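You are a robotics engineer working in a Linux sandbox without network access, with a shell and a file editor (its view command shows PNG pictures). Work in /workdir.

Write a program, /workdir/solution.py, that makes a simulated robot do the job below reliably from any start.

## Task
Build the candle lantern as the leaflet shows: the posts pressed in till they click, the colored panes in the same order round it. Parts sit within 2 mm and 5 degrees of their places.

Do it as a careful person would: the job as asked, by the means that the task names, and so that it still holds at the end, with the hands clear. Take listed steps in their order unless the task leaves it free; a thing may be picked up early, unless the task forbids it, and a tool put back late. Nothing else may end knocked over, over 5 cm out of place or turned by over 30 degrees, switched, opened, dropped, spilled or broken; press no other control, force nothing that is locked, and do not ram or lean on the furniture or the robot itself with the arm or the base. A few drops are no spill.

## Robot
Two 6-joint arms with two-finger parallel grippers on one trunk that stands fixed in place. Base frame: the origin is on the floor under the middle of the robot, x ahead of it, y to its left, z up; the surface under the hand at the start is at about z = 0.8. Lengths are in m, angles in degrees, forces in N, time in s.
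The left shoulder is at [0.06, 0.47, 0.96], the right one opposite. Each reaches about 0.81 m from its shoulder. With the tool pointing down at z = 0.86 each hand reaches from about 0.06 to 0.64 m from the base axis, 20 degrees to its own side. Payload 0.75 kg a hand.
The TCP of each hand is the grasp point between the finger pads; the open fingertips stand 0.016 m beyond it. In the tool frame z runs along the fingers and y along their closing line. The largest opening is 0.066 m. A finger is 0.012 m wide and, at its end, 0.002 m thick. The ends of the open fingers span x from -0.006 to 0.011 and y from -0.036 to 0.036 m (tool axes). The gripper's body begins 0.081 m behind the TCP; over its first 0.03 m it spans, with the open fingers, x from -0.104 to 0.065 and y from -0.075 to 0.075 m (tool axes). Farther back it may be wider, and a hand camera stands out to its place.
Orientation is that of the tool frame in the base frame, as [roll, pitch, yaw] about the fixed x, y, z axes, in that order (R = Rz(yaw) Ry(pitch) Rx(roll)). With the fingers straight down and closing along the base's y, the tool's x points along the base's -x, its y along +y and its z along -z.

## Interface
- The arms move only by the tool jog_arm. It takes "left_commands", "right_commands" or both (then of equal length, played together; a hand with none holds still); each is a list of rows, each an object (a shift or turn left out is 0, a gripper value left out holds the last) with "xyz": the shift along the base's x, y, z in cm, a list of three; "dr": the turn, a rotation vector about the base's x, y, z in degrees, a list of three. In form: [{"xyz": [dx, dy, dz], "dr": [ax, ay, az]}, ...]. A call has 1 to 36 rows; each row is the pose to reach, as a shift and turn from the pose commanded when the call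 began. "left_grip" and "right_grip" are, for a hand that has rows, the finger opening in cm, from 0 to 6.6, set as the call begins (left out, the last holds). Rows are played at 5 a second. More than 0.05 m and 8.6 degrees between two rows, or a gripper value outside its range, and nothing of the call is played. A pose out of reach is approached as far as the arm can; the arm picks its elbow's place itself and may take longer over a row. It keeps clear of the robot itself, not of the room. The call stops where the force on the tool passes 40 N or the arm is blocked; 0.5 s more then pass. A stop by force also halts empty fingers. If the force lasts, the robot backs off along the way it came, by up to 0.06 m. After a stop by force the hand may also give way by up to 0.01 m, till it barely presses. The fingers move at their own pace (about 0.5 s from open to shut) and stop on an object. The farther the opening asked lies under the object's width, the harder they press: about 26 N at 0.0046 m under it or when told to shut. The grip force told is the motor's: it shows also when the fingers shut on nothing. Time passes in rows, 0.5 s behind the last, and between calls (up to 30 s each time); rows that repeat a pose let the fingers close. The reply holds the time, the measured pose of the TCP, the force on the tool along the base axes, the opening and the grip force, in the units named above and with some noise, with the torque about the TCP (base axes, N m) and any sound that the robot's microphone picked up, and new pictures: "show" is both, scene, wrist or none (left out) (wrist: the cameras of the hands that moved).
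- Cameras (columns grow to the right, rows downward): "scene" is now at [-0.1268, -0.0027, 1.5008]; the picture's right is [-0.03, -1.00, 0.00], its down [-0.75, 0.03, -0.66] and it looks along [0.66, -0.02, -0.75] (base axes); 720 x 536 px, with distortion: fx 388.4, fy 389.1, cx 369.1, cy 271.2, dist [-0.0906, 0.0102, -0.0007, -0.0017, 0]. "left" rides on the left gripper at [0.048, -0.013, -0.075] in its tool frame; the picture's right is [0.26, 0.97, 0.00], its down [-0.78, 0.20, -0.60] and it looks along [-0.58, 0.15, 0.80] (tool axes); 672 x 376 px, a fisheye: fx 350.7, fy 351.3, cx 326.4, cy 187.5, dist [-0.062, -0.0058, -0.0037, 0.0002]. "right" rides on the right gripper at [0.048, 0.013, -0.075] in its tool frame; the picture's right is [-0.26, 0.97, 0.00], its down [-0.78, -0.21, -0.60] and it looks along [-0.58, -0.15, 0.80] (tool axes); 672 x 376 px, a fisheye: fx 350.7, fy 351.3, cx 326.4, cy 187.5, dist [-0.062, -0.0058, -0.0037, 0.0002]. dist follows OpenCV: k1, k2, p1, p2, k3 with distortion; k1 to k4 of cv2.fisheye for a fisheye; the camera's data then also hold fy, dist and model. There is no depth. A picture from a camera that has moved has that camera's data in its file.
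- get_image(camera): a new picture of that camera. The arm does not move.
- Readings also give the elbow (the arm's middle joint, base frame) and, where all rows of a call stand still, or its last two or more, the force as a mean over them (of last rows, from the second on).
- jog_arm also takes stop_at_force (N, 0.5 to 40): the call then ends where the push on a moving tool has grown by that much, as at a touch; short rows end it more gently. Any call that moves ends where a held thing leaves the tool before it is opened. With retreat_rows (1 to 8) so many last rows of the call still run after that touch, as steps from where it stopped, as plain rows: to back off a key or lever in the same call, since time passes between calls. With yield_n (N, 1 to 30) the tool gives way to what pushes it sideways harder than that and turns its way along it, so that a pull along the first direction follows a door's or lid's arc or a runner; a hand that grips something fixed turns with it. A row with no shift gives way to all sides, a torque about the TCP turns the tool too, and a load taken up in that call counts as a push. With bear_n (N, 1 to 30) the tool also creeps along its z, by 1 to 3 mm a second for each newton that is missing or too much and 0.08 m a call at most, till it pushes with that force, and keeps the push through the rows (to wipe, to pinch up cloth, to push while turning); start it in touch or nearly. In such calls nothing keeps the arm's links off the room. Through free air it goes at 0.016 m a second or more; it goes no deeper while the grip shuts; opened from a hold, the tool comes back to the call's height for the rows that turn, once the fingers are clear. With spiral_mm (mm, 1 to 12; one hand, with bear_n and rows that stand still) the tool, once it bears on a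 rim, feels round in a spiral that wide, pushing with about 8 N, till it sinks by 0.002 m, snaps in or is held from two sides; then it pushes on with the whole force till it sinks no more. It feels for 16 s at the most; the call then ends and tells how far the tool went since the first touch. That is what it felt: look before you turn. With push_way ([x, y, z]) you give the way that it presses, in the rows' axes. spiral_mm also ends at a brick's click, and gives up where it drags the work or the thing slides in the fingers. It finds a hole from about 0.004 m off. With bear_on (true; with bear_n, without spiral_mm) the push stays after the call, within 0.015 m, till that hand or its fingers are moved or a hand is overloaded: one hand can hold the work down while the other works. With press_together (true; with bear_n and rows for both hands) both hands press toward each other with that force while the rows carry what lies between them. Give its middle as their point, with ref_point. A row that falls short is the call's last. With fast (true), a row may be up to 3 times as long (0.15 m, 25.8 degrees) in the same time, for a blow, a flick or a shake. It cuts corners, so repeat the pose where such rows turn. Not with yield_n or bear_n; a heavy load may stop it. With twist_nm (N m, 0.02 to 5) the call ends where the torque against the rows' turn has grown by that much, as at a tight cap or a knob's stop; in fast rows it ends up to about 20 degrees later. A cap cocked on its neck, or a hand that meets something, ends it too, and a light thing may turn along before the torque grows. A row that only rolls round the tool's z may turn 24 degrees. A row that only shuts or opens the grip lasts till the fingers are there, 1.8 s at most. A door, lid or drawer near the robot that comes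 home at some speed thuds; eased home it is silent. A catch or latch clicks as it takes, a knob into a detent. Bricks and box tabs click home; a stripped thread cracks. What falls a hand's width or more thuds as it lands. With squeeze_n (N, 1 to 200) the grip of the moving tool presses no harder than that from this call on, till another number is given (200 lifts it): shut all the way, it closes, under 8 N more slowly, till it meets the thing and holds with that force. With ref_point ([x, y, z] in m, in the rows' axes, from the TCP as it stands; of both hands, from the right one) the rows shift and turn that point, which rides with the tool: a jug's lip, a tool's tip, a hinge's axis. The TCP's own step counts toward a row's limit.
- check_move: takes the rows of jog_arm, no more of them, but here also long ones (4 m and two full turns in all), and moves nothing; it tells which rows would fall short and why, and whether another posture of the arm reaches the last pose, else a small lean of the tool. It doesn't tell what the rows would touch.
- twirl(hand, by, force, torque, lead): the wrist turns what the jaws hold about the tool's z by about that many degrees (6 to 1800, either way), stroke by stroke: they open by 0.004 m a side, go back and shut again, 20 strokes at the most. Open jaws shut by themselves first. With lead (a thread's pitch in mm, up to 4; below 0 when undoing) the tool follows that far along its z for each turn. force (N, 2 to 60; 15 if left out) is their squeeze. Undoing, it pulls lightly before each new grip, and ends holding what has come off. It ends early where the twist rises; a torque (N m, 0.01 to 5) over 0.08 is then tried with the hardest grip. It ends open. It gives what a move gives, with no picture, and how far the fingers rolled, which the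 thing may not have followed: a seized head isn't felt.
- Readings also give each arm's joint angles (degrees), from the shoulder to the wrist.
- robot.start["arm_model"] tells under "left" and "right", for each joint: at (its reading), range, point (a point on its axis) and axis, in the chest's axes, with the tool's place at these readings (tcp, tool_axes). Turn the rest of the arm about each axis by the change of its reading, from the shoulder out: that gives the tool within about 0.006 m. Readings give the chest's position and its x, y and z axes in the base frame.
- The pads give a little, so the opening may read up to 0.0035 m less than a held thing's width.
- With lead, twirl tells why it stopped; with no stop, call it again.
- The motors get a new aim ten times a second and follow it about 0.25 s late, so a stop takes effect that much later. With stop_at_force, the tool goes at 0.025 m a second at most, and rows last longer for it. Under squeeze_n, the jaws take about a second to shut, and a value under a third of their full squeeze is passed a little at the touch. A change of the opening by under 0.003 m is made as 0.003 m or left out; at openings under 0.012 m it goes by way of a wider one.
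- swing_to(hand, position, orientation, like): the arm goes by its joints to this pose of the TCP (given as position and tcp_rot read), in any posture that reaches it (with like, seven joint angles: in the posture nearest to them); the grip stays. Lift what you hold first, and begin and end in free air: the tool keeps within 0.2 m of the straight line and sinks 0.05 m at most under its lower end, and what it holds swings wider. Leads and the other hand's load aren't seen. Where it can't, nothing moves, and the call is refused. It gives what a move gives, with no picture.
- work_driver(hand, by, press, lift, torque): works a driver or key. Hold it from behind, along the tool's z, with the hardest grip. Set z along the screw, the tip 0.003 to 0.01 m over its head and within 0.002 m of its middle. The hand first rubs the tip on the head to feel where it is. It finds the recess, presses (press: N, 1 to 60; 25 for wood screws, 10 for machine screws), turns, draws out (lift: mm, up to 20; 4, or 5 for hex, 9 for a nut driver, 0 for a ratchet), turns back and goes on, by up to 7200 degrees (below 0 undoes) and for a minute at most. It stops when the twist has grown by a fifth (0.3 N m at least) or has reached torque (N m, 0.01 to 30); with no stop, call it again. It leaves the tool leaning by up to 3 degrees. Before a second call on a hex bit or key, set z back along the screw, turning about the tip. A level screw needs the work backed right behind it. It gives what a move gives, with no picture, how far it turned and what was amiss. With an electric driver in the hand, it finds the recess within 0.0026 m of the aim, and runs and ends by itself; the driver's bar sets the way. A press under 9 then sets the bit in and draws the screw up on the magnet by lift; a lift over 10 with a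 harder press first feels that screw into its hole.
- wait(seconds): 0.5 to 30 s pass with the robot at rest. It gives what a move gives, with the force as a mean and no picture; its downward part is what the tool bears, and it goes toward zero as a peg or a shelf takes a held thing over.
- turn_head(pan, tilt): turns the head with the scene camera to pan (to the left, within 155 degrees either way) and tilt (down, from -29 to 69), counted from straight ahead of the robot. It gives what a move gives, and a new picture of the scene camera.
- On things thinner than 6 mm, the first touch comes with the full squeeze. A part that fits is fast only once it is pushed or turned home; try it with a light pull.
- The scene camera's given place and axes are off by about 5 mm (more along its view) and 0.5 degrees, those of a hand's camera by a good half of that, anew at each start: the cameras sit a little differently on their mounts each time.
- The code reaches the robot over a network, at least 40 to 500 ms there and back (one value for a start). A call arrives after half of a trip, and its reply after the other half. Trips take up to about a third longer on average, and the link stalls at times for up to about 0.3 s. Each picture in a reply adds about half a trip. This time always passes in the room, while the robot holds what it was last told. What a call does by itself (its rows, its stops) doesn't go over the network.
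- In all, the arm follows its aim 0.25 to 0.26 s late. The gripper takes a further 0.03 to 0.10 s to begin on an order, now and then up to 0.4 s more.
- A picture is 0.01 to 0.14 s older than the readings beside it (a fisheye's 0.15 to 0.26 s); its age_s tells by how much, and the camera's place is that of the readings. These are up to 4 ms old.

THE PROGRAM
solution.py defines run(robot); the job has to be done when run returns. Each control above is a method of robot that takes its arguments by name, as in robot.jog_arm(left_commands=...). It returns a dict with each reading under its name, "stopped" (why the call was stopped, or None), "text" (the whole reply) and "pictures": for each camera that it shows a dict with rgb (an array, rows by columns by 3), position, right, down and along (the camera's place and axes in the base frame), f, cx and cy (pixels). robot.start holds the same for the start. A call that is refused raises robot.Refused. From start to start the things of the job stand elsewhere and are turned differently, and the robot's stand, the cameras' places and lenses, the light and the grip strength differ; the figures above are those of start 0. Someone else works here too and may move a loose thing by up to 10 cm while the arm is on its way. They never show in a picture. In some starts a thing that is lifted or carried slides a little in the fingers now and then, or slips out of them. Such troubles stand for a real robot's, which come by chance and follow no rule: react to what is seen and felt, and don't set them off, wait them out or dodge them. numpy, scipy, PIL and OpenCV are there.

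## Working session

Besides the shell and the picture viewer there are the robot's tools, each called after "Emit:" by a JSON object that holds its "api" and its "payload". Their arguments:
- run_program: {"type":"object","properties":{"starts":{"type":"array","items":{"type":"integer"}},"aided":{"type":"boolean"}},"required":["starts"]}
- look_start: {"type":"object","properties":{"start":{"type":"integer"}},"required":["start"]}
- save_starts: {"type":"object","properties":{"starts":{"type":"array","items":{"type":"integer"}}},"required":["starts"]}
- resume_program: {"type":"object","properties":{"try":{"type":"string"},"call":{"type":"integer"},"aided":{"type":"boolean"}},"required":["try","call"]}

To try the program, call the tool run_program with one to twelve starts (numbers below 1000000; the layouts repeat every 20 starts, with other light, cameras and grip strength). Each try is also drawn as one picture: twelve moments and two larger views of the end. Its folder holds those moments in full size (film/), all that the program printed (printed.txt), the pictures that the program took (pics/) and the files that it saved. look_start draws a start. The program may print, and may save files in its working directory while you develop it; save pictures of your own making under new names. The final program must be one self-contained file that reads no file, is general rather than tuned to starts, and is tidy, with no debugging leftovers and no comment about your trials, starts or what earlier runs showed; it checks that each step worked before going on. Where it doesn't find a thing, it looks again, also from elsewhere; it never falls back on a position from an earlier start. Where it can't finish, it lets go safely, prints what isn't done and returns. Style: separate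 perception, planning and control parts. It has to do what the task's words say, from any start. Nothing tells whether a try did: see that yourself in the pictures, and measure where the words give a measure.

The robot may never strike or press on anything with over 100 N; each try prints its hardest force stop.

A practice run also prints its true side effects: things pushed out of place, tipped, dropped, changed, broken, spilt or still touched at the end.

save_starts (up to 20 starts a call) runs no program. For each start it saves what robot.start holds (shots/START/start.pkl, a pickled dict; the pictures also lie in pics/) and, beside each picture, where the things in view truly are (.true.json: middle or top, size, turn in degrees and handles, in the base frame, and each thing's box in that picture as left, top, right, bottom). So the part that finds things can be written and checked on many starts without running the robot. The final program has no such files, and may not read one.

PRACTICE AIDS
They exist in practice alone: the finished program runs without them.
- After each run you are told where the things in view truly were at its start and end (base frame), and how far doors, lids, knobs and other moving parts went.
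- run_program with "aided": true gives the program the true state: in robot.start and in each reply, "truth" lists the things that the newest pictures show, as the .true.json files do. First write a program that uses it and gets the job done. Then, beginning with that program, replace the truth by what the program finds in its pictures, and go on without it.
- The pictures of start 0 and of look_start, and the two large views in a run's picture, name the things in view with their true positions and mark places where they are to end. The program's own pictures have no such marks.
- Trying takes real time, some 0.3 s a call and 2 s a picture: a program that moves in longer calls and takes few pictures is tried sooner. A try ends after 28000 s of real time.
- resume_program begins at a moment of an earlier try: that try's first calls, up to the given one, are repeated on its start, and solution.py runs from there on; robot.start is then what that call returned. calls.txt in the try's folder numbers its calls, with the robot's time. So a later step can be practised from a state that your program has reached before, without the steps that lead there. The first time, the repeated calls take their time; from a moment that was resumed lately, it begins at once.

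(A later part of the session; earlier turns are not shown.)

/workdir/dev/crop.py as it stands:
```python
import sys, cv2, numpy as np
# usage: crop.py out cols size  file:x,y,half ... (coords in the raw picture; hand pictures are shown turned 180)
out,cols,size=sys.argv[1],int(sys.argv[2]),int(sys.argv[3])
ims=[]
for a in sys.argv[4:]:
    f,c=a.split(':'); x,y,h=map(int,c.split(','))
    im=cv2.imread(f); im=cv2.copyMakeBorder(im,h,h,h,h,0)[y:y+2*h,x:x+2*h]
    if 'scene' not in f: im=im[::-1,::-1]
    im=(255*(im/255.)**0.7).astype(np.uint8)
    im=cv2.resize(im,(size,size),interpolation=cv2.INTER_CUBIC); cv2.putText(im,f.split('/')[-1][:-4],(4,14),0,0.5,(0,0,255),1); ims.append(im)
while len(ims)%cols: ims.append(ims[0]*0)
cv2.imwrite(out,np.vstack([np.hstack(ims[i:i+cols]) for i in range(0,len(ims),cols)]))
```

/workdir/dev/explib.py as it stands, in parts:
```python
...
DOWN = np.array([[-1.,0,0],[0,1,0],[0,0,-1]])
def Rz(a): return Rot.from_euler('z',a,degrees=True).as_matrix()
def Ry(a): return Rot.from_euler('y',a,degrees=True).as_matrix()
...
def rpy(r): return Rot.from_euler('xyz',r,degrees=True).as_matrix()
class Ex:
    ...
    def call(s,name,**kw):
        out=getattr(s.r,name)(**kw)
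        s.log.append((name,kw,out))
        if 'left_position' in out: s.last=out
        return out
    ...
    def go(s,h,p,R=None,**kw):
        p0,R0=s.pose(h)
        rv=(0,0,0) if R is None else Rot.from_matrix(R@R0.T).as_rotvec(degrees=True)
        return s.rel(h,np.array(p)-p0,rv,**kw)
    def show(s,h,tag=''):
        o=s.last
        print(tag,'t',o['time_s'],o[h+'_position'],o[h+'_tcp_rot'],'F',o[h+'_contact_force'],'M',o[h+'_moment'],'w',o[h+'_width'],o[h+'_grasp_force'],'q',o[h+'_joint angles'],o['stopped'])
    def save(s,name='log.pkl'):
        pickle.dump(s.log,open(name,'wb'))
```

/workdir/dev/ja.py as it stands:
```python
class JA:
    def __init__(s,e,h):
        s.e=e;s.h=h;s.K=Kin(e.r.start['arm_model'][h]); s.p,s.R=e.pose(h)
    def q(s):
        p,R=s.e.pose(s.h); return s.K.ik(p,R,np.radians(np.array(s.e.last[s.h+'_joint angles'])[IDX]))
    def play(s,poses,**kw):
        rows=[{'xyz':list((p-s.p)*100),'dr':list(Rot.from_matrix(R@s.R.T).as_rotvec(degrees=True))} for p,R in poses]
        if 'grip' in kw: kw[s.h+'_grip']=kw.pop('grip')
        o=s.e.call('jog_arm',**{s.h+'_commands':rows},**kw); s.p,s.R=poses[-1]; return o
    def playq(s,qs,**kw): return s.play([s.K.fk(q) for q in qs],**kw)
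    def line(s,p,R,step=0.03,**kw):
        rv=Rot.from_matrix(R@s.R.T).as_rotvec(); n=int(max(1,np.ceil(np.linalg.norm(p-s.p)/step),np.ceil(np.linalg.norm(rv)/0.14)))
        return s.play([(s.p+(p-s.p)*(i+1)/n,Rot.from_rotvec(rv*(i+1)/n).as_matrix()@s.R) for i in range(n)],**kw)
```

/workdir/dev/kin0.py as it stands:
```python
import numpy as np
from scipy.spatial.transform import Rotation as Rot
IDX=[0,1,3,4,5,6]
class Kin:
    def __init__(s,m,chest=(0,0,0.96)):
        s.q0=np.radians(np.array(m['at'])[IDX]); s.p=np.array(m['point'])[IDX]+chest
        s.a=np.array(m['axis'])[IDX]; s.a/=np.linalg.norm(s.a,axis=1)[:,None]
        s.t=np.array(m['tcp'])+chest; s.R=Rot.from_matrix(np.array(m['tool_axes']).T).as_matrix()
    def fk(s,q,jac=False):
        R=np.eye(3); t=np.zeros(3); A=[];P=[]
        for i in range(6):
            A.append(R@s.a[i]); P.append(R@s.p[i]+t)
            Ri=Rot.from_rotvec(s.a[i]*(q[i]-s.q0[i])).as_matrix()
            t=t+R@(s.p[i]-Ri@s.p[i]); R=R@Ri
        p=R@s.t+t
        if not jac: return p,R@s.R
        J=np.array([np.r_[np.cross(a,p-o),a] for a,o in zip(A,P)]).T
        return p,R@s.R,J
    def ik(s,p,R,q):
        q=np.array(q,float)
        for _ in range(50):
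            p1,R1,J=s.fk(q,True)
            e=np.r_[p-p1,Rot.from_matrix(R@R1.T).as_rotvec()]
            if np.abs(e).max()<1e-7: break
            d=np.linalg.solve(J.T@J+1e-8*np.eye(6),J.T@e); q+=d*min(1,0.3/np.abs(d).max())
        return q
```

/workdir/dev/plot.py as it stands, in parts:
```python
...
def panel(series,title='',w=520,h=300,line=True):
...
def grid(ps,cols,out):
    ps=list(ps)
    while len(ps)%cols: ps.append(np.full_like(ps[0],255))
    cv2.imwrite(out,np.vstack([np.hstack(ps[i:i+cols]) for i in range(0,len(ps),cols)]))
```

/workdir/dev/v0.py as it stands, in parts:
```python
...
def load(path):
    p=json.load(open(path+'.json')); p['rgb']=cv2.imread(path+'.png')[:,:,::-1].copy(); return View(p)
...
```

View /workdir/tmp/a.png

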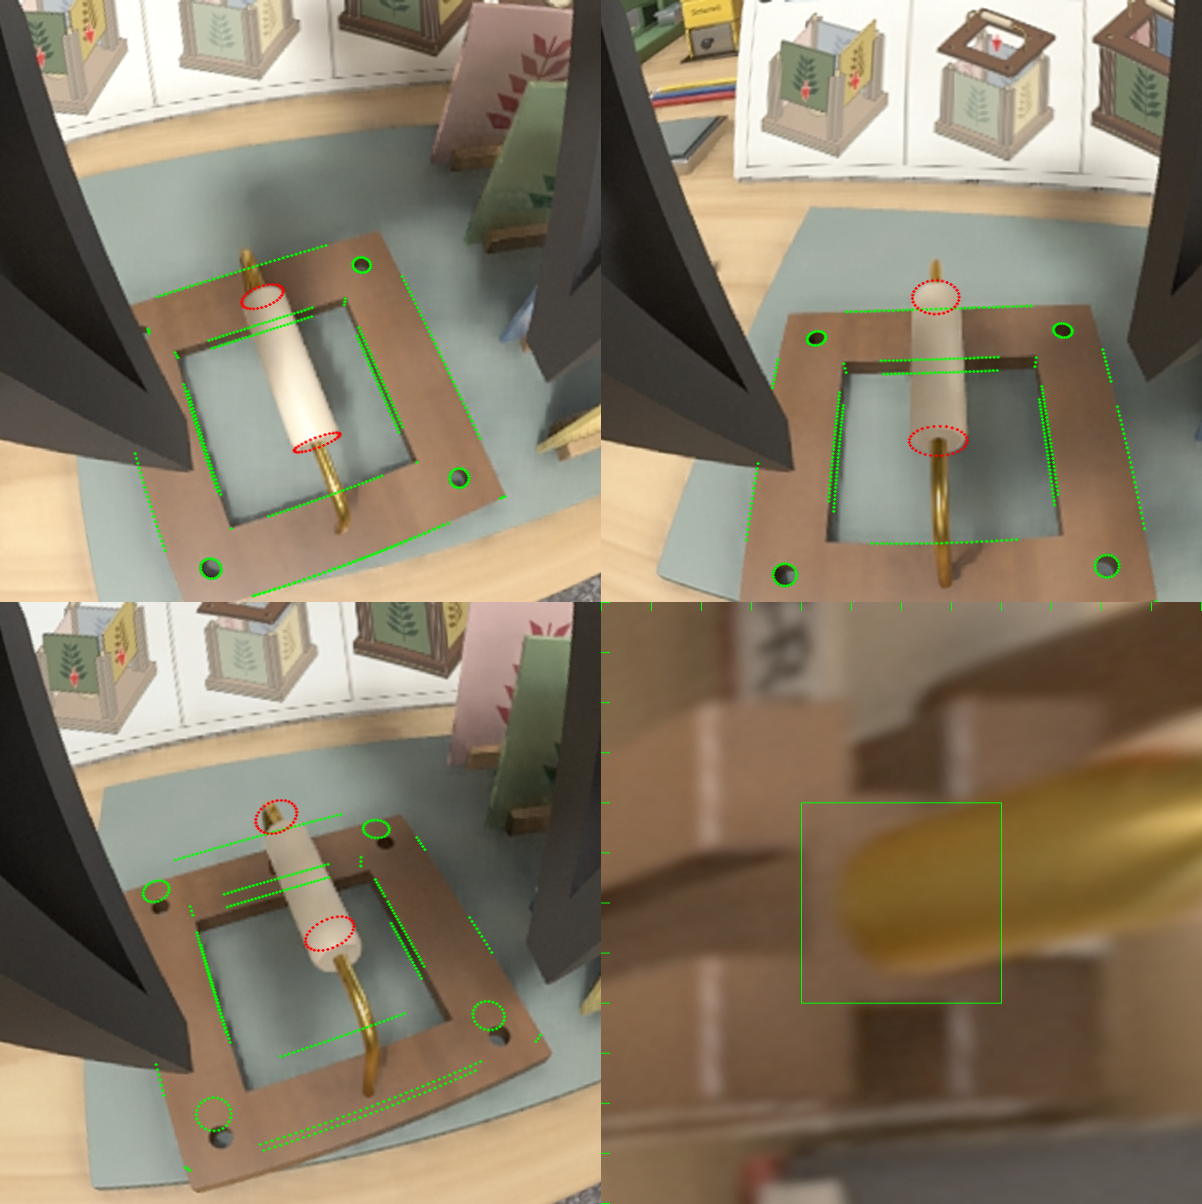

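```bash
cd /workdir
cat > dev/e5.py <<'EOF'
def run(robot):
    e=Ex(robot); P=np.array
    try:
        e.go('right',[0.30,-0.40,1.08],DOWN)
        A=JA(e,'left')
        o=e.call('swing_to',hand='left',position=[0.36,0.08,0.98],orientation=[180,0,180]); print(o['text'])
        A.p=P([0.36,0.08,0.98]); A.R=DOWN
        q=A.K.ik(A.p,A.R,A.q()); rec=[]
        for j,st,n in ((4,0.08,12),(3,0.08,12),(5,0.15,8),(0,0.1,9),(2,0.2,9)):
            for sgn,m in ((1,n),(-1,n+4)):
                for k in range(m):
                    q=q.copy(); q[j]+=np.radians(sgn*st); A.playq([q]); rec.append((q,A.q()))
        pickle.dump(rec,open('rec.pkl','wb'))
    finally:
        e.save()
EOF
cat dev/explib.py dev/kin0.py dev/ja.py dev/e5.py > solution.py
```

```text
(no output)
```

Emit:
{"api": "run_program", "payload": {"starts": [0], "aided": true}}

```text
start 0: the program ran to its end; ended at 103 s after 122 calls; force stops 0; side effects: none; picture: runs/007_start0/film.png
truly, at the start (base frame, m): lantern plinth middle [0.378, 0.016, 0.809], turned 165.0 degrees; votive candle middle [0.39, 0.34, 0.832], turned 149.0 degrees; blue pane middle [0.342, -0.324, 0.857], turned -91.0 degrees; pink pane middle [0.442, -0.325, 0.857], turned -91.0 degrees; yellow pane middle [0.292, -0.323, 0.857], turned -91.0 degrees; green pane middle [0.392, -0.325, 0.857], turned -91.0 degrees; lantern top middle [0.332, -0.189, 0.836], turned -172.0 degrees; grooved post middle [0.44, 0.415, 0.87], turned -92.0 degrees; grooved post middle [0.438, 0.345, 0.87], turned -92.0 degrees; grooved post middle [0.436, 0.275, 0.87], turned -92.0 degrees; grooved post middle [0.434, 0.205, 0.87], turned -92.0 degrees; post board middle [0.382, 0.311, 0.81], turned -92.0 degrees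; self-inking stamp middle [0.55, 0.17, 0.835], turned -90.0 degrees; pane board middle [0.368, -0.259, 0.81], turned -91.0 degrees; open ink pad middle [0.555, 0.06, 0.807], turned -90.0 degrees; rubber stamp middle [0.55, 0.25, 0.834], turned -90.0 degrees
truly, at the end (base frame, m): lantern plinth middle [0.378, 0.016, 0.809], turned 165.0 degrees; votive candle middle [0.39, 0.34, 0.832], turned 149.0 degrees; blue pane middle [0.342, -0.324, 0.857], turned -91.0 degrees; pink pane middle [0.442, -0.325, 0.857], turned -91.0 degrees; yellow pane middle [0.292, -0.323, 0.857], turned -91.0 degrees; green pane middle [0.392, -0.325, 0.857], turned -91.0 degrees; lantern top middle [0.332, -0.189, 0.836], turned -172.0 degrees; grooved post middle [0.44, 0.415, 0.87], turned -92.0 degrees; grooved post middle [0.438, 0.345, 0.87], turned -92.0 degrees; grooved post middle [0.436, 0.275, 0.87], turned -92.0 degrees; grooved post middle [0.434, 0.205, 0.87], turned -92.0 degrees; self-inking stamp middle [0.55, 0.17, 0.835], turned -90.0 degrees; open ink pad middle [0.555, 0.06, 0.807], turned -90.0 degrees; post board middle [0.382, 0.311, 0.81], turned -92.0 degrees; rubber stamp middle [0.55, 0.25, 0.834], turned -90.0 degrees; pane board middle [0.368, -0.259, 0.81], turned -91.0 degrees
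time_s: 3.3
left_position: [0.3582, 0.085, 0.9709]
left_tcp_rot: [178.8, -1.0, 179.7]
left_contact_force: [-5.6, 6.9, -1.2]
left_moment: [0.05, 0.05, -0.08]
left_width: 0.0661
left_grasp_force: 0.1
left_joint angles: [52.2, 28.0, 0.0, 67.1, 0.1, 86.5, 51.8]
left_elbow: [0.1781, 0.317, 1.1971]
right_position: [0.301, -0.3991, 1.0815]
right_tcp_rot: [179.6, -0.1, -179.9]
right_contact_force: [3.0, 1.8, 2.0]
right_moment: [-0.08, 0.02, -0.08]
right_width: 0.0661
right_grasp_force: 0.0
right_joint angles: [16.0, -20.3, 0.0, 106.6, 0.4, 93.7, 15.9]
right_elbow: [0.014, -0.483, 1.262]
chest position: [-0.0002, -0.0001, 0.96]
chest axes: [[1.0, 0.0, 0.0], [0.0, 1.0, 0.0], [0.0, 0.0, 1.0]]
head pan, tilt: [-1.9, 49.0]
```

```bash
cd /workdir; python3 -c "
import sys,pickle; sys.path.insert(0,'dev')
from plot import *
r=np.degrees(pickle.load(open('runs/007_start0/rec.pkl','rb')))
grid([panel([r[:,0,i],r[:,1,i]],f'q{i}',w=750,h=330) for i in range(6)],2,'tmp/a.png')"
```

```text
(no output)
```

View /workdir/tmp/a.png

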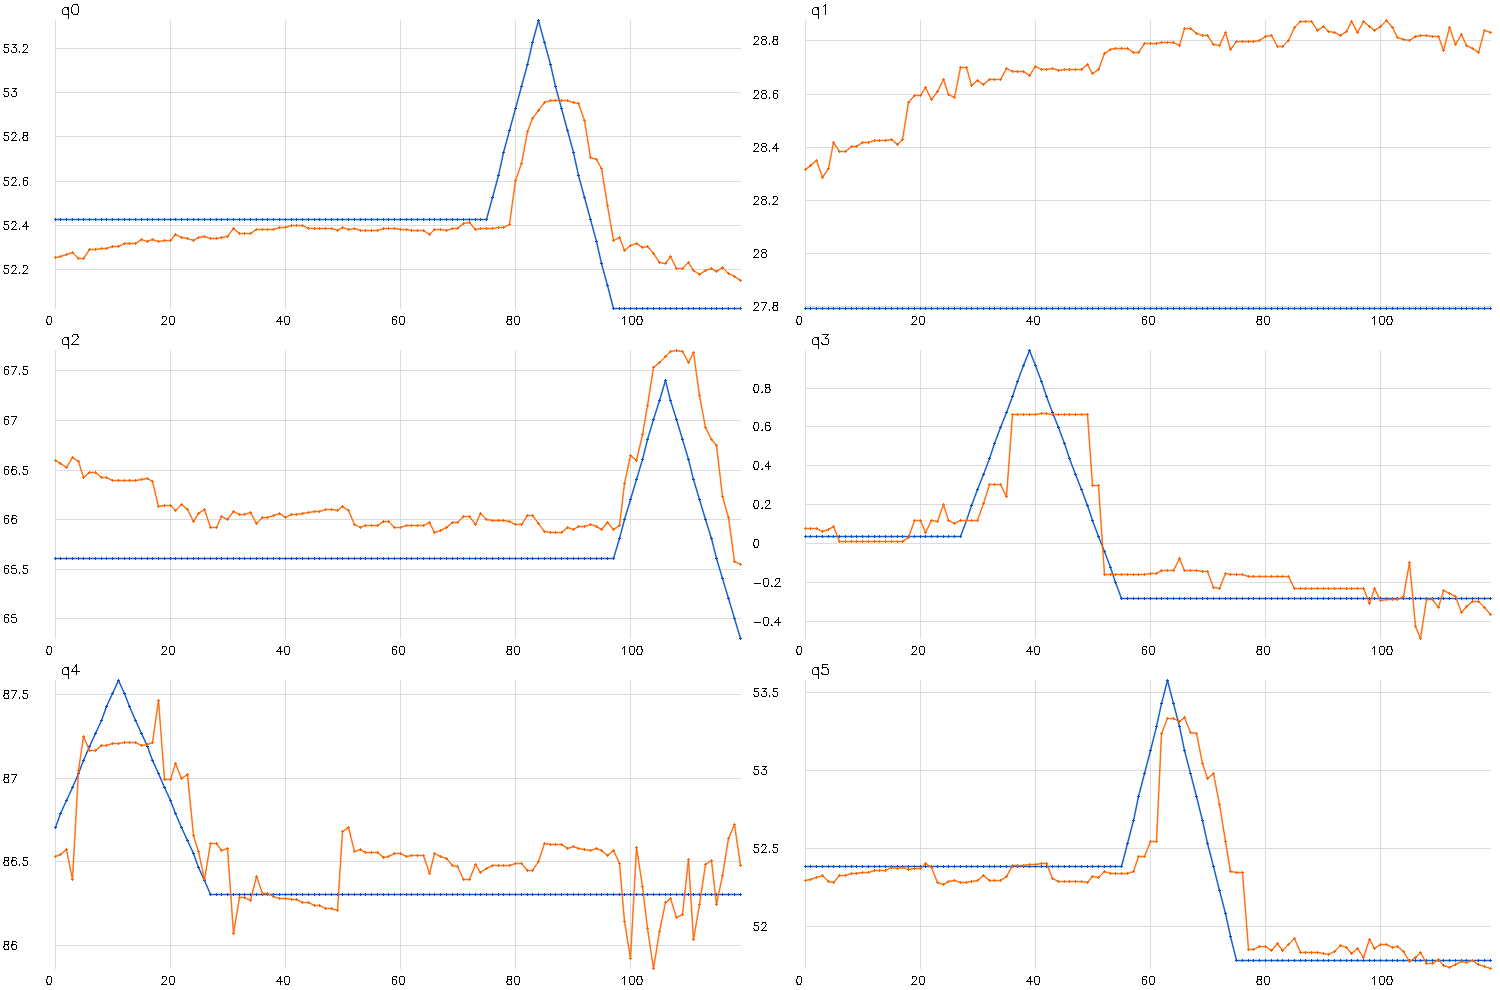

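```bash
cd /workdir; python3 -c "
import sys,pickle; sys.path.insert(0,'dev')
from kin0 import *
log=pickle.load(open('runs/007_start0/log.pkl','rb')); K=Kin(log[0][2]['arm_model']['left'])
r=pickle.load(open('runs/007_start0/rec.pkl','rb'))
np.set_printoptions(precision=2,suppress=True,linewidth=200)
for k in list(range(0,56))+list(range(97,110)):
    o=log[3+k][2]; p,R=K.fk(r[k][0])
    print(k,np.degrees(r[k][0])[2:5],(p*1000).round(1),'|',o['left_joint angles'],(np.array(o['left_position'])*1000),o['left_contact_force'])
"
```

```text
0 [65.61  0.04 86.71] [359.8  80.2 980. ] | [52.2, 28.3, 0.0, 66.6, 0.1, 86.5, 52.2] [359.   83.5 970.4] [-5.9, 6.7, -1.4]
1 [65.61  0.04 86.79] [359.7  80.4 980. ] | [52.2, 28.3, 0.0, 66.6, 0.1, 86.5, 52.2] [359.   83.4 970.4] [-2.7, 4.4, -1.3]
2 [65.61  0.04 86.87] [359.5  80.7 980. ] | [52.2, 28.3, 0.0, 66.5, 0.1, 86.5, 52.2] [359.   83.3 970.5] [-1.9, 3.7, -1.2]
3 [65.61  0.04 86.95] [359.3  80.9 980. ] | [52.2, 28.3, 0.0, 66.5, 0.1, 86.5, 52.3] [359.1  83.1 970.5] [1.0, -0.1, 0.7]
4 [65.61  0.04 87.03] [359.1  81.1 980. ] | [52.3, 28.4, 0.0, 66.5, 0.1, 87.1, 52.3] [358.   84.9 970.5] [-5.1, 7.7, -1.3]
5 [65.61  0.04 87.11] [359.   81.3 980. ] | [52.3, 28.4, 0.0, 66.5, 0.1, 87.1, 52.3] [357.9  84.9 970.5] [-3.2, 4.0, -1.2]
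6 [65.61  0.04 87.19] [358.8  81.5 980. ] | [52.3, 28.4, 0.0, 66.5, 0.1, 87.1, 52.3] [357.9  84.8 970.5] [-2.6, 2.3, -1.5]
7 [65.61  0.04 87.27] [358.6  81.8 980. ] | [52.3, 28.4, 0.0, 66.5, 0.1, 87.1, 52.3] [357.9  84.8 970.5] [-3.5, 3.5, -1.0]
8 [65.61  0.04 87.35] [358.5  82.  980. ] | [52.3, 28.4, 0.0, 66.5, 0.1, 87.1, 52.3] [357.9  84.7 970.6] [-1.6, 3.8, -1.2]
9 [65.61  0.04 87.43] [358.3  82.2 980. ] | [52.3, 28.4, 0.0, 66.5, 0.1, 87.1, 52.3] [357.9  84.7 970.6] [-1.8, 2.0, 0.0]
10 [65.61  0.04 87.51] [358.1  82.4 980. ] | [52.3, 28.4, 0.0, 66.4, 0.1, 87.1, 52.3] [357.9  84.6 970.6] [-1.1, 1.3, -0.6]
11 [65.61  0.04 87.59] [358.   82.7 980. ] | [52.3, 28.4, 0.0, 66.4, 0.1, 87.2, 52.3] [357.9  84.6 970.6] [-1.4, 1.6, -0.7]
12 [65.61  0.04 87.51] [358.1  82.4 980. ] | [52.3, 28.4, 0.0, 66.4, 0.1, 87.2, 52.3] [357.8  84.5 970.6] [-0.4, 1.8, -0.3]
13 [65.61  0.04 87.43] [358.3  82.2 980. ] | [52.3, 28.4, 0.0, 66.4, 0.1, 87.2, 52.3] [357.8  84.5 970.6] [-0.3, 1.8, -0.1]
14 [65.61  0.04 87.35] [358.5  82.  980. ] | [52.3, 28.4, 0.0, 66.4, 0.0, 87.2, 52.3] [357.8  84.5 970.6] [-0.9, 1.3, -0.4]
15 [65.61  0.04 87.27] [358.6  81.8 980. ] | [52.3, 28.4, 0.0, 66.4, 0.0, 87.2, 52.3] [357.7  84.4 970.5] [-0.7, 0.7, 0.4]
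16 [65.61  0.04 87.19] [358.8  81.5 980. ] | [52.3, 28.4, 0.0, 66.4, 0.0, 87.2, 52.3] [357.7  84.5 970.6] [-3.5, 3.1, -0.8]
17 [65.61  0.04 87.11] [359.   81.3 980. ] | [52.3, 28.5, 0.0, 66.4, 0.0, 87.2, 52.3] [357.7  84.4 970.6] [-3.4, 5.1, -1.7]
18 [65.61  0.04 87.03] [359.1  81.1 980. ] | [52.3, 28.6, 0.0, 66.1, 0.0, 87.4, 52.3] [357.8  84.3 970.7] [-4.9, 7.4, -2.2]
19 [65.61  0.04 86.95] [359.3  80.9 980. ] | [52.3, 28.6, 0.0, 66.1, 0.1, 87.0, 52.3] [358.5  82.8 970.4] [-1.3, 2.4, 1.0]
20 [65.61  0.04 86.87] [359.5  80.7 980. ] | [52.3, 28.6, 0.0, 66.1, 0.1, 87.0, 52.3] [358.5  82.8 970.4] [-1.2, 2.2, 0.3]
21 [65.61  0.04 86.79] [359.7  80.4 980. ] | [52.3, 28.6, 0.0, 66.1, 0.1, 87.1, 52.3] [358.4  82.9 970.4] [-4.8, 6.7, -1.6]
22 [65.61  0.04 86.71] [359.8  80.2 980. ] | [52.3, 28.6, 0.0, 66.1, 0.1, 87.1, 52.3] [358.4  82.8 970.5] [-4.5, 5.3, -2.0]
23 [65.61  0.04 86.63] [360.  80. 980.] | [52.3, 28.6, 0.0, 66.0, 0.1, 87.1, 52.3] [358.5  82.7 970.5] [-4.7, 4.8, -2.1]
24 [65.61  0.04 86.55] [360.2  79.8 980. ] | [52.3, 28.6, 0.0, 66.0, 0.2, 86.6, 52.3] [359.4  81.2 970.7] [-1.0, 0.0, 0.2]
25 [65.61  0.04 86.47] [360.3  79.6 980. ] | [52.3, 28.6, 0.0, 66.0, 0.1, 86.6, 52.3] [359.5  81.3 970.7] [-1.1, 1.4, -0.6]
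26 [65.61  0.04 86.39] [360.5  79.3 980. ] | [52.3, 28.6, 0.0, 66.0, 0.1, 86.5, 52.3] [359.8  81.  970.6] [0.8, -0.7, 1.4]
27 [65.61  0.04 86.31] [360.7  79.1 980. ] | [52.3, 28.7, 0.0, 66.0, 0.1, 86.5, 52.3] [359.8  81.  970.6] [-1.3, 2.1, -1.0]
28 [65.61  0.12 86.31] [360.5  78.9 980. ] | [52.3, 28.7, 0.0, 66.0, 0.1, 86.5, 52.3] [359.8  81.  970.6] [-0.9, 2.5, -1.0]
29 [65.61  0.2  86.31] [360.2  78.8 980. ] | [52.3, 28.7, 0.0, 66.0, 0.1, 86.6, 52.3] [359.6  81.2 970.6] [-4.3, 4.7, -1.8]
30 [65.61  0.28 86.31] [360.   78.6 980. ] | [52.3, 28.7, 0.0, 66.0, 0.1, 86.6, 52.3] [359.6  81.1 970.6] [-1.6, 3.3, 0.8]
31 [65.61  0.36 86.31] [359.8  78.4 980. ] | [52.4, 28.7, 0.0, 66.0, 0.2, 86.1, 52.3] [360.   79.6 970.3] [0.1, 0.8, 0.6]
32 [65.61  0.44 86.31] [359.6  78.3 980. ] | [52.4, 28.7, 0.0, 66.0, 0.3, 86.3, 52.3] [359.5  80.  970.3] [-1.1, 2.0, 0.1]
33 [65.61  0.52 86.31] [359.4  78.1 980. ] | [52.4, 28.7, 0.0, 66.0, 0.3, 86.3, 52.3] [359.5  80.  970.3] [-1.7, 0.9, -0.6]
34 [65.61  0.6  86.31] [359.1  77.9 980. ] | [52.4, 28.7, 0.0, 66.0, 0.3, 86.3, 52.3] [359.5  80.  970.2] [-0.3, 2.0, 0.1]
35 [65.61  0.68 86.31] [358.9  77.8 980. ] | [52.4, 28.7, 0.0, 66.0, 0.3, 86.3, 52.3] [359.5  80.1 970.4] [-1.7, 1.8, -0.3]
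36 [65.61  0.76 86.31] [358.7  77.6 980. ] | [52.4, 28.7, 0.0, 66.0, 0.7, 86.3, 52.3] [358.4  79.1 970.2] [0.7, -1.1, 0.2]
37 [65.61  0.84 86.31] [358.5  77.4 980. ] | [52.4, 28.7, 0.0, 66.0, 0.7, 86.3, 52.3] [358.4  79.1 970.2] [-0.4, -0.5, 0.9]
38 [65.61  0.92 86.31] [358.3  77.2 980. ] | [52.4, 28.7, 0.0, 66.0, 0.7, 86.3, 52.3] [358.4  79.1 970.1] [1.8, -1.6, 1.1]
39 [65.61  1.   86.31] [358.   77.1 980. ] | [52.4, 28.7, 0.0, 66.0, 0.7, 86.3, 52.3] [358.3  79.1 970.1] [-0.4, -0.2, 1.3]
40 [65.61  0.92 86.31] [358.3  77.2 980. ] | [52.4, 28.7, 0.0, 66.0, 0.7, 86.2, 52.3] [358.4  79.  970. ] [0.0, -0.5, 1.0]
41 [65.61  0.84 86.31] [358.5  77.4 980. ] | [52.4, 28.7, 0.0, 66.0, 0.7, 86.2, 52.3] [358.3  79.  970. ] [0.3, -1.5, 0.6]
42 [65.61  0.76 86.31] [358.7  77.6 980. ] | [52.4, 28.7, 0.0, 66.1, 0.7, 86.2, 52.3] [358.3  79.  970. ] [-0.5, -1.0, 0.2]
43 [65.61  0.68 86.31] [358.9  77.8 980. ] | [52.4, 28.7, 0.0, 66.1, 0.7, 86.2, 52.3] [358.3  79.  969.9] [0.9, -0.7, 1.0]
44 [65.61  0.6  86.31] [359.1  77.9 980. ] | [52.4, 28.7, 0.0, 66.1, 0.7, 86.2, 52.3] [358.4  79.1 969.9] [0.1, 0.5, 0.3]
45 [65.61  0.52 86.31] [359.4  78.1 980. ] | [52.4, 28.7, 0.0, 66.1, 0.7, 86.2, 52.3] [358.4  79.1 969.8] [-0.1, -0.9, 1.5]
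46 [65.61  0.44 86.31] [359.6  78.3 980. ] | [52.4, 28.7, 0.0, 66.1, 0.7, 86.2, 52.3] [358.4  79.1 969.8] [1.0, -0.4, 0.0]
47 [65.61  0.36 86.31] [359.8  78.4 980. ] | [52.4, 28.7, 0.0, 66.1, 0.6, 86.2, 52.3] [358.4  79.1 969.7] [0.2, -0.9, 1.6]
48 [65.61  0.28 86.31] [360.   78.6 980. ] | [52.4, 28.7, 0.0, 66.1, 0.6, 86.2, 52.3] [358.4  79.1 969.7] [0.5, -0.9, 0.1]
49 [65.61  0.2  86.31] [360.2  78.8 980. ] | [52.4, 28.7, 0.0, 66.1, 0.6, 86.2, 52.3] [358.5  79.1 969.6] [-0.2, -0.5, 0.6]
50 [65.61  0.12 86.31] [360.5  78.9 980. ] | [52.4, 28.7, 0.0, 66.1, 0.3, 86.8, 52.3] [358.3  81.2 969.7] [-4.6, 5.8, -1.8]
51 [65.61  0.04 86.31] [360.7  79.1 980. ] | [52.4, 28.7, 0.0, 66.0, 0.3, 86.8, 52.3] [358.4  81.2 969.8] [-4.0, 5.6, -1.8]
52 [65.61 -0.04 86.31] [360.9  79.3 980. ] | [52.4, 28.7, 0.0, 66.0, -0.1, 86.5, 52.3] [360.3  81.3 970. ] [-0.1, 0.6, -0.1]
53 [65.61 -0.12 86.31] [361.1  79.5 980. ] | [52.4, 28.7, 0.0, 66.0, -0.1, 86.5, 52.3] [360.4  81.3 970. ] [0.0, 0.1, 0.6]
54 [65.61 -0.2  86.31] [361.3  79.6 980. ] | [52.4, 28.7, 0.0, 66.0, -0.1, 86.5, 52.3] [360.4  81.3 969.9] [-0.2, 0.8, 0.7]
55 [65.61 -0.28 86.31] [361.6  79.8 980. ] | [52.4, 28.7, 0.0, 66.0, -0.1, 86.5, 52.3] [360.4  81.3 969.9] [-0.7, -0.4, 0.3]
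97 [65.61 -0.28 86.31] [364.3  81.9 980. ] | [52.3, 28.9, 0.0, 65.9, -0.3, 86.5, 51.8] [361.   81.6 969.2] [-1.8, 2.0, -0.6]
98 [65.81 -0.28 86.31] [363.8  82.5 979. ] | [52.3, 28.9, 0.0, 65.9, -0.3, 86.5, 51.8] [361.2  81.6 969.2] [1.5, -0.8, 0.3]
99 [66.01 -0.28 86.31] [363.3  83.1 977.9] | [52.3, 28.9, 0.0, 66.3, -0.3, 86.1, 51.8] [361.1  82.1 967.1] [3.3, -4.8, 1.7]
100 [66.21 -0.28 86.31] [362.9  83.7 976.9] | [52.3, 28.8, 0.0, 66.6, -0.3, 85.9, 51.8] [360.9  82.4 965.5] [4.4, -5.4, 1.4]
101 [66.41 -0.28 86.31] [362.4  84.3 975.8] | [52.3, 28.8, 0.0, 66.6, -0.3, 86.5, 51.8] [359.5  84.  965.6] [-0.3, -0.7, -0.1]
102 [66.61 -0.28 86.31] [361.9  84.9 974.8] | [52.3, 28.8, 0.0, 66.9, -0.3, 86.3, 51.8] [359.5  84.3 964.5] [2.7, -4.6, 0.8]
103 [66.81 -0.28 86.31] [361.4  85.6 973.8] | [52.3, 28.8, 0.0, 67.1, -0.3, 86.1, 51.8] [359.3  84.5 963.3] [3.6, -5.2, 2.8]
104 [67.01 -0.28 86.31] [361.   86.2 972.7] | [52.3, 28.8, 0.0, 67.5, -0.3, 85.9, 51.8] [359.   85.2 961.4] [3.4, -4.5, 1.8]
105 [67.21 -0.28 86.31] [360.5  86.8 971.7] | [52.2, 28.8, 0.0, 67.5, -0.1, 86.1, 51.8] [358.2  85.8 961.2] [0.4, -1.4, -0.9]
106 [67.41 -0.28 86.31] [360.   87.4 970.7] | [52.2, 28.8, 0.0, 67.6, -0.4, 86.3, 51.8] [358.6  87.2 960.8] [2.6, -3.7, 2.6]
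107 [67.21 -0.28 86.31] [360.5  86.8 971.7] | [52.2, 28.8, 0.0, 67.7, -0.4, 86.3, 51.8] [358.4  87.4 960.5] [0.7, -0.3, 1.0]
108 [67.01 -0.28 86.31] [361.   86.2 972.7] | [52.2, 28.8, 0.0, 67.7, -0.4, 86.2, 51.8] [358.4  87.  960.4] [-0.1, -2.3, 0.0]
109 [66.81 -0.28 86.31] [361.4  85.6 973.8] | [52.2, 28.8, 0.0, 67.7, -0.3, 86.2, 51.8] [358.4  87.  960.5] [-1.6, 0.7, -1.0]
```

```bash
cd /workdir
cat > dev/kin1.py <<'EOF'
import numpy as np
def ry(a): c,s=np.cos(a),np.sin(a); return np.array([[c,0,s],[0,1,0],[-s,0,c]])
def rzr(a): c,s=np.cos(a),np.sin(a); return np.array([[c,-s,0],[s,c,0],[0,0,1]])
class AK:
    def __init__(k,h): k.s=-1 if h=='left' else 1; k.S=np.array([0.06,-0.47*k.s,0.96])
    def fk(k,q):
        A=rzr(k.s*q[0]); B=A@ry(q[1]+q[2]); R=B@rzr(k.s*q[3])@ry(q[4])@rzr(k.s*q[5])
        return k.S+A@ry(q[1])@[.06,0,.3]+B@[0,0,.3]+0.2*R[:,2],R
    def ik(k,p,R,q=None):
        w=p-0.2*R[:,2]-k.S; az=np.arctan2(w[1],w[0]); d=np.linalg.norm(w); a=np.hypot(.06,.3); o=np.arctan2(.06,.3)
        e=np.arccos(np.clip((d*d-a*a-.09)/(2*a*.3),-1,1))
        q1=np.arctan2(np.hypot(w[0],w[1]),w[2])-np.arctan2(.3*np.sin(e),a+.3*np.cos(e))-o; q2=e+o
        M=(rzr(az)@ry(q1+q2)).T@R
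        return np.array([k.s*az,q1,q2,k.s*np.arctan2(M[1,2],M[0,2]),np.arccos(M[2,2]),k.s*np.arctan2(M[2,1],-M[2,0])])
EOF
python3 - <<'EOF'
import sys,pickle; sys.path.insert(0,'/workdir/dev')
from kin1 import *; from explib import *
log=pickle.load(open('/workdir/runs/006_start0/log.pkl','rb'))
for h in('left','right'):
    K=AK(h);E=[]
    for n,kw,o in log:
        if 'left_position' in o:
            q=np.array(o[h+'_joint angles'])[[0,1,3,4,5,6]]; E.append(np.r_[(K.fk(np.radians(q))[0]-o[h+'_position'])*1000,np.degrees(K.ik(np.array(o[h+'_position']),rpy(o[h+'_tcp_rot'])))-q])
    print(np.mean(E,0).round(2),np.std(E,0).round(2))
EOF
cat > dev/e6.py <<'EOF'
def jmove(A,p,R,**kw):
    K=AK(A.h); q0=K.ik(A.p,A.R); q1=K.ik(np.array(p),R)
    assert q1[2]>np.radians(25), (p,np.degrees(q1))
    n=2
    while True:
        ps=[K.fk(q0+(q1-q0)*i/n) for i in range(n+1)]
        if all(np.linalg.norm(a[0]-b[0])<0.04 and Rot.from_matrix(a[1]@b[1].T).magnitude()<0.14 for a,b in zip(ps,ps[1:])): break
        n+=1
    return A.play(ps[1:]+[ps[-1]]*2,**kw)
def run(robot):
    e=Ex(robot); P=np.array
    C=P([t['centre'] for t in robot.start['truth'] if t['name']=='lantern plinth'][0])
    try:
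        A={h:JA(e,h) for h in('left','right')}
        for h,s in(('left',1),('right',-1)): jmove(A[h],[0.30,0.6*s,1.08],Rz(0)@DOWN)
        e.call('get_image',camera='scene')
        for h,s in(('left',1),('right',-1)):
            a=A[h]; az=np.degrees(np.arctan2(C[1]-0.47*s,C[0]-0.06))
            jmove(a,[0.3,0.12*s,1.03],DOWN)
            first=True
            for dyaw,t,rng in ((0,0,0.26),(0,0,0.2),(0,20,0.22),(-45,0,0.2),(-45,25,0.22),(45,0,0.22),(45,25,0.22),(0,30,0.3),(80,0,0.17),(-80,0,0.17),(0,-10,0.24),(0,0,0.2)):
                R=Rz(az+dyaw)@Ry(-t)@DOWN
                cam=P([0.048,-0.013*s,-0.075]); al=P([-0.5,0.13*s,0.85])
                p=C-rng*(R@al)-R@cam
                try: jmove(a,p,R,show='wrist'); e.show(h)
                except AssertionError as x: print('skip',x)
            jmove(a,[0.3,0.12*s,1.03],DOWN)
            jmove(a,[0.36,0.62*s if h=='left' else -0.2,0.92 if h=='left' else 1.02],DOWN if h=='left' else Ry(-20)@DOWN)
            for w in (6.6,4.5,3.0,1.5,0):
                a.play([(a.p,a.R)]*4,grip=w,show='wrist'); e.show(h)
            a.play([(a.p,a.R)],grip=6.6)
            jmove(a,[0.30,0.6*s,1.08],DOWN)
    finally:
        e.save()
EOF
cat dev/explib.py dev/kin0.py dev/kin1.py dev/ja.py dev/e6.py > solution.py
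```

```text
[ 0.31 -0.26 -0.32  0.01 -0.11  0.09 -0.03 -0.01  0.05] [0.24 0.21 0.28 0.03 0.04 0.04 0.03 0.04 0.04]
[ 0.12  0.43 -0.47 -0.01 -0.13  0.13  0.01  0.01 -0.01] [0.29 0.25 0.32 0.04 0.09 0.17 0.14 0.09 0.14]
```

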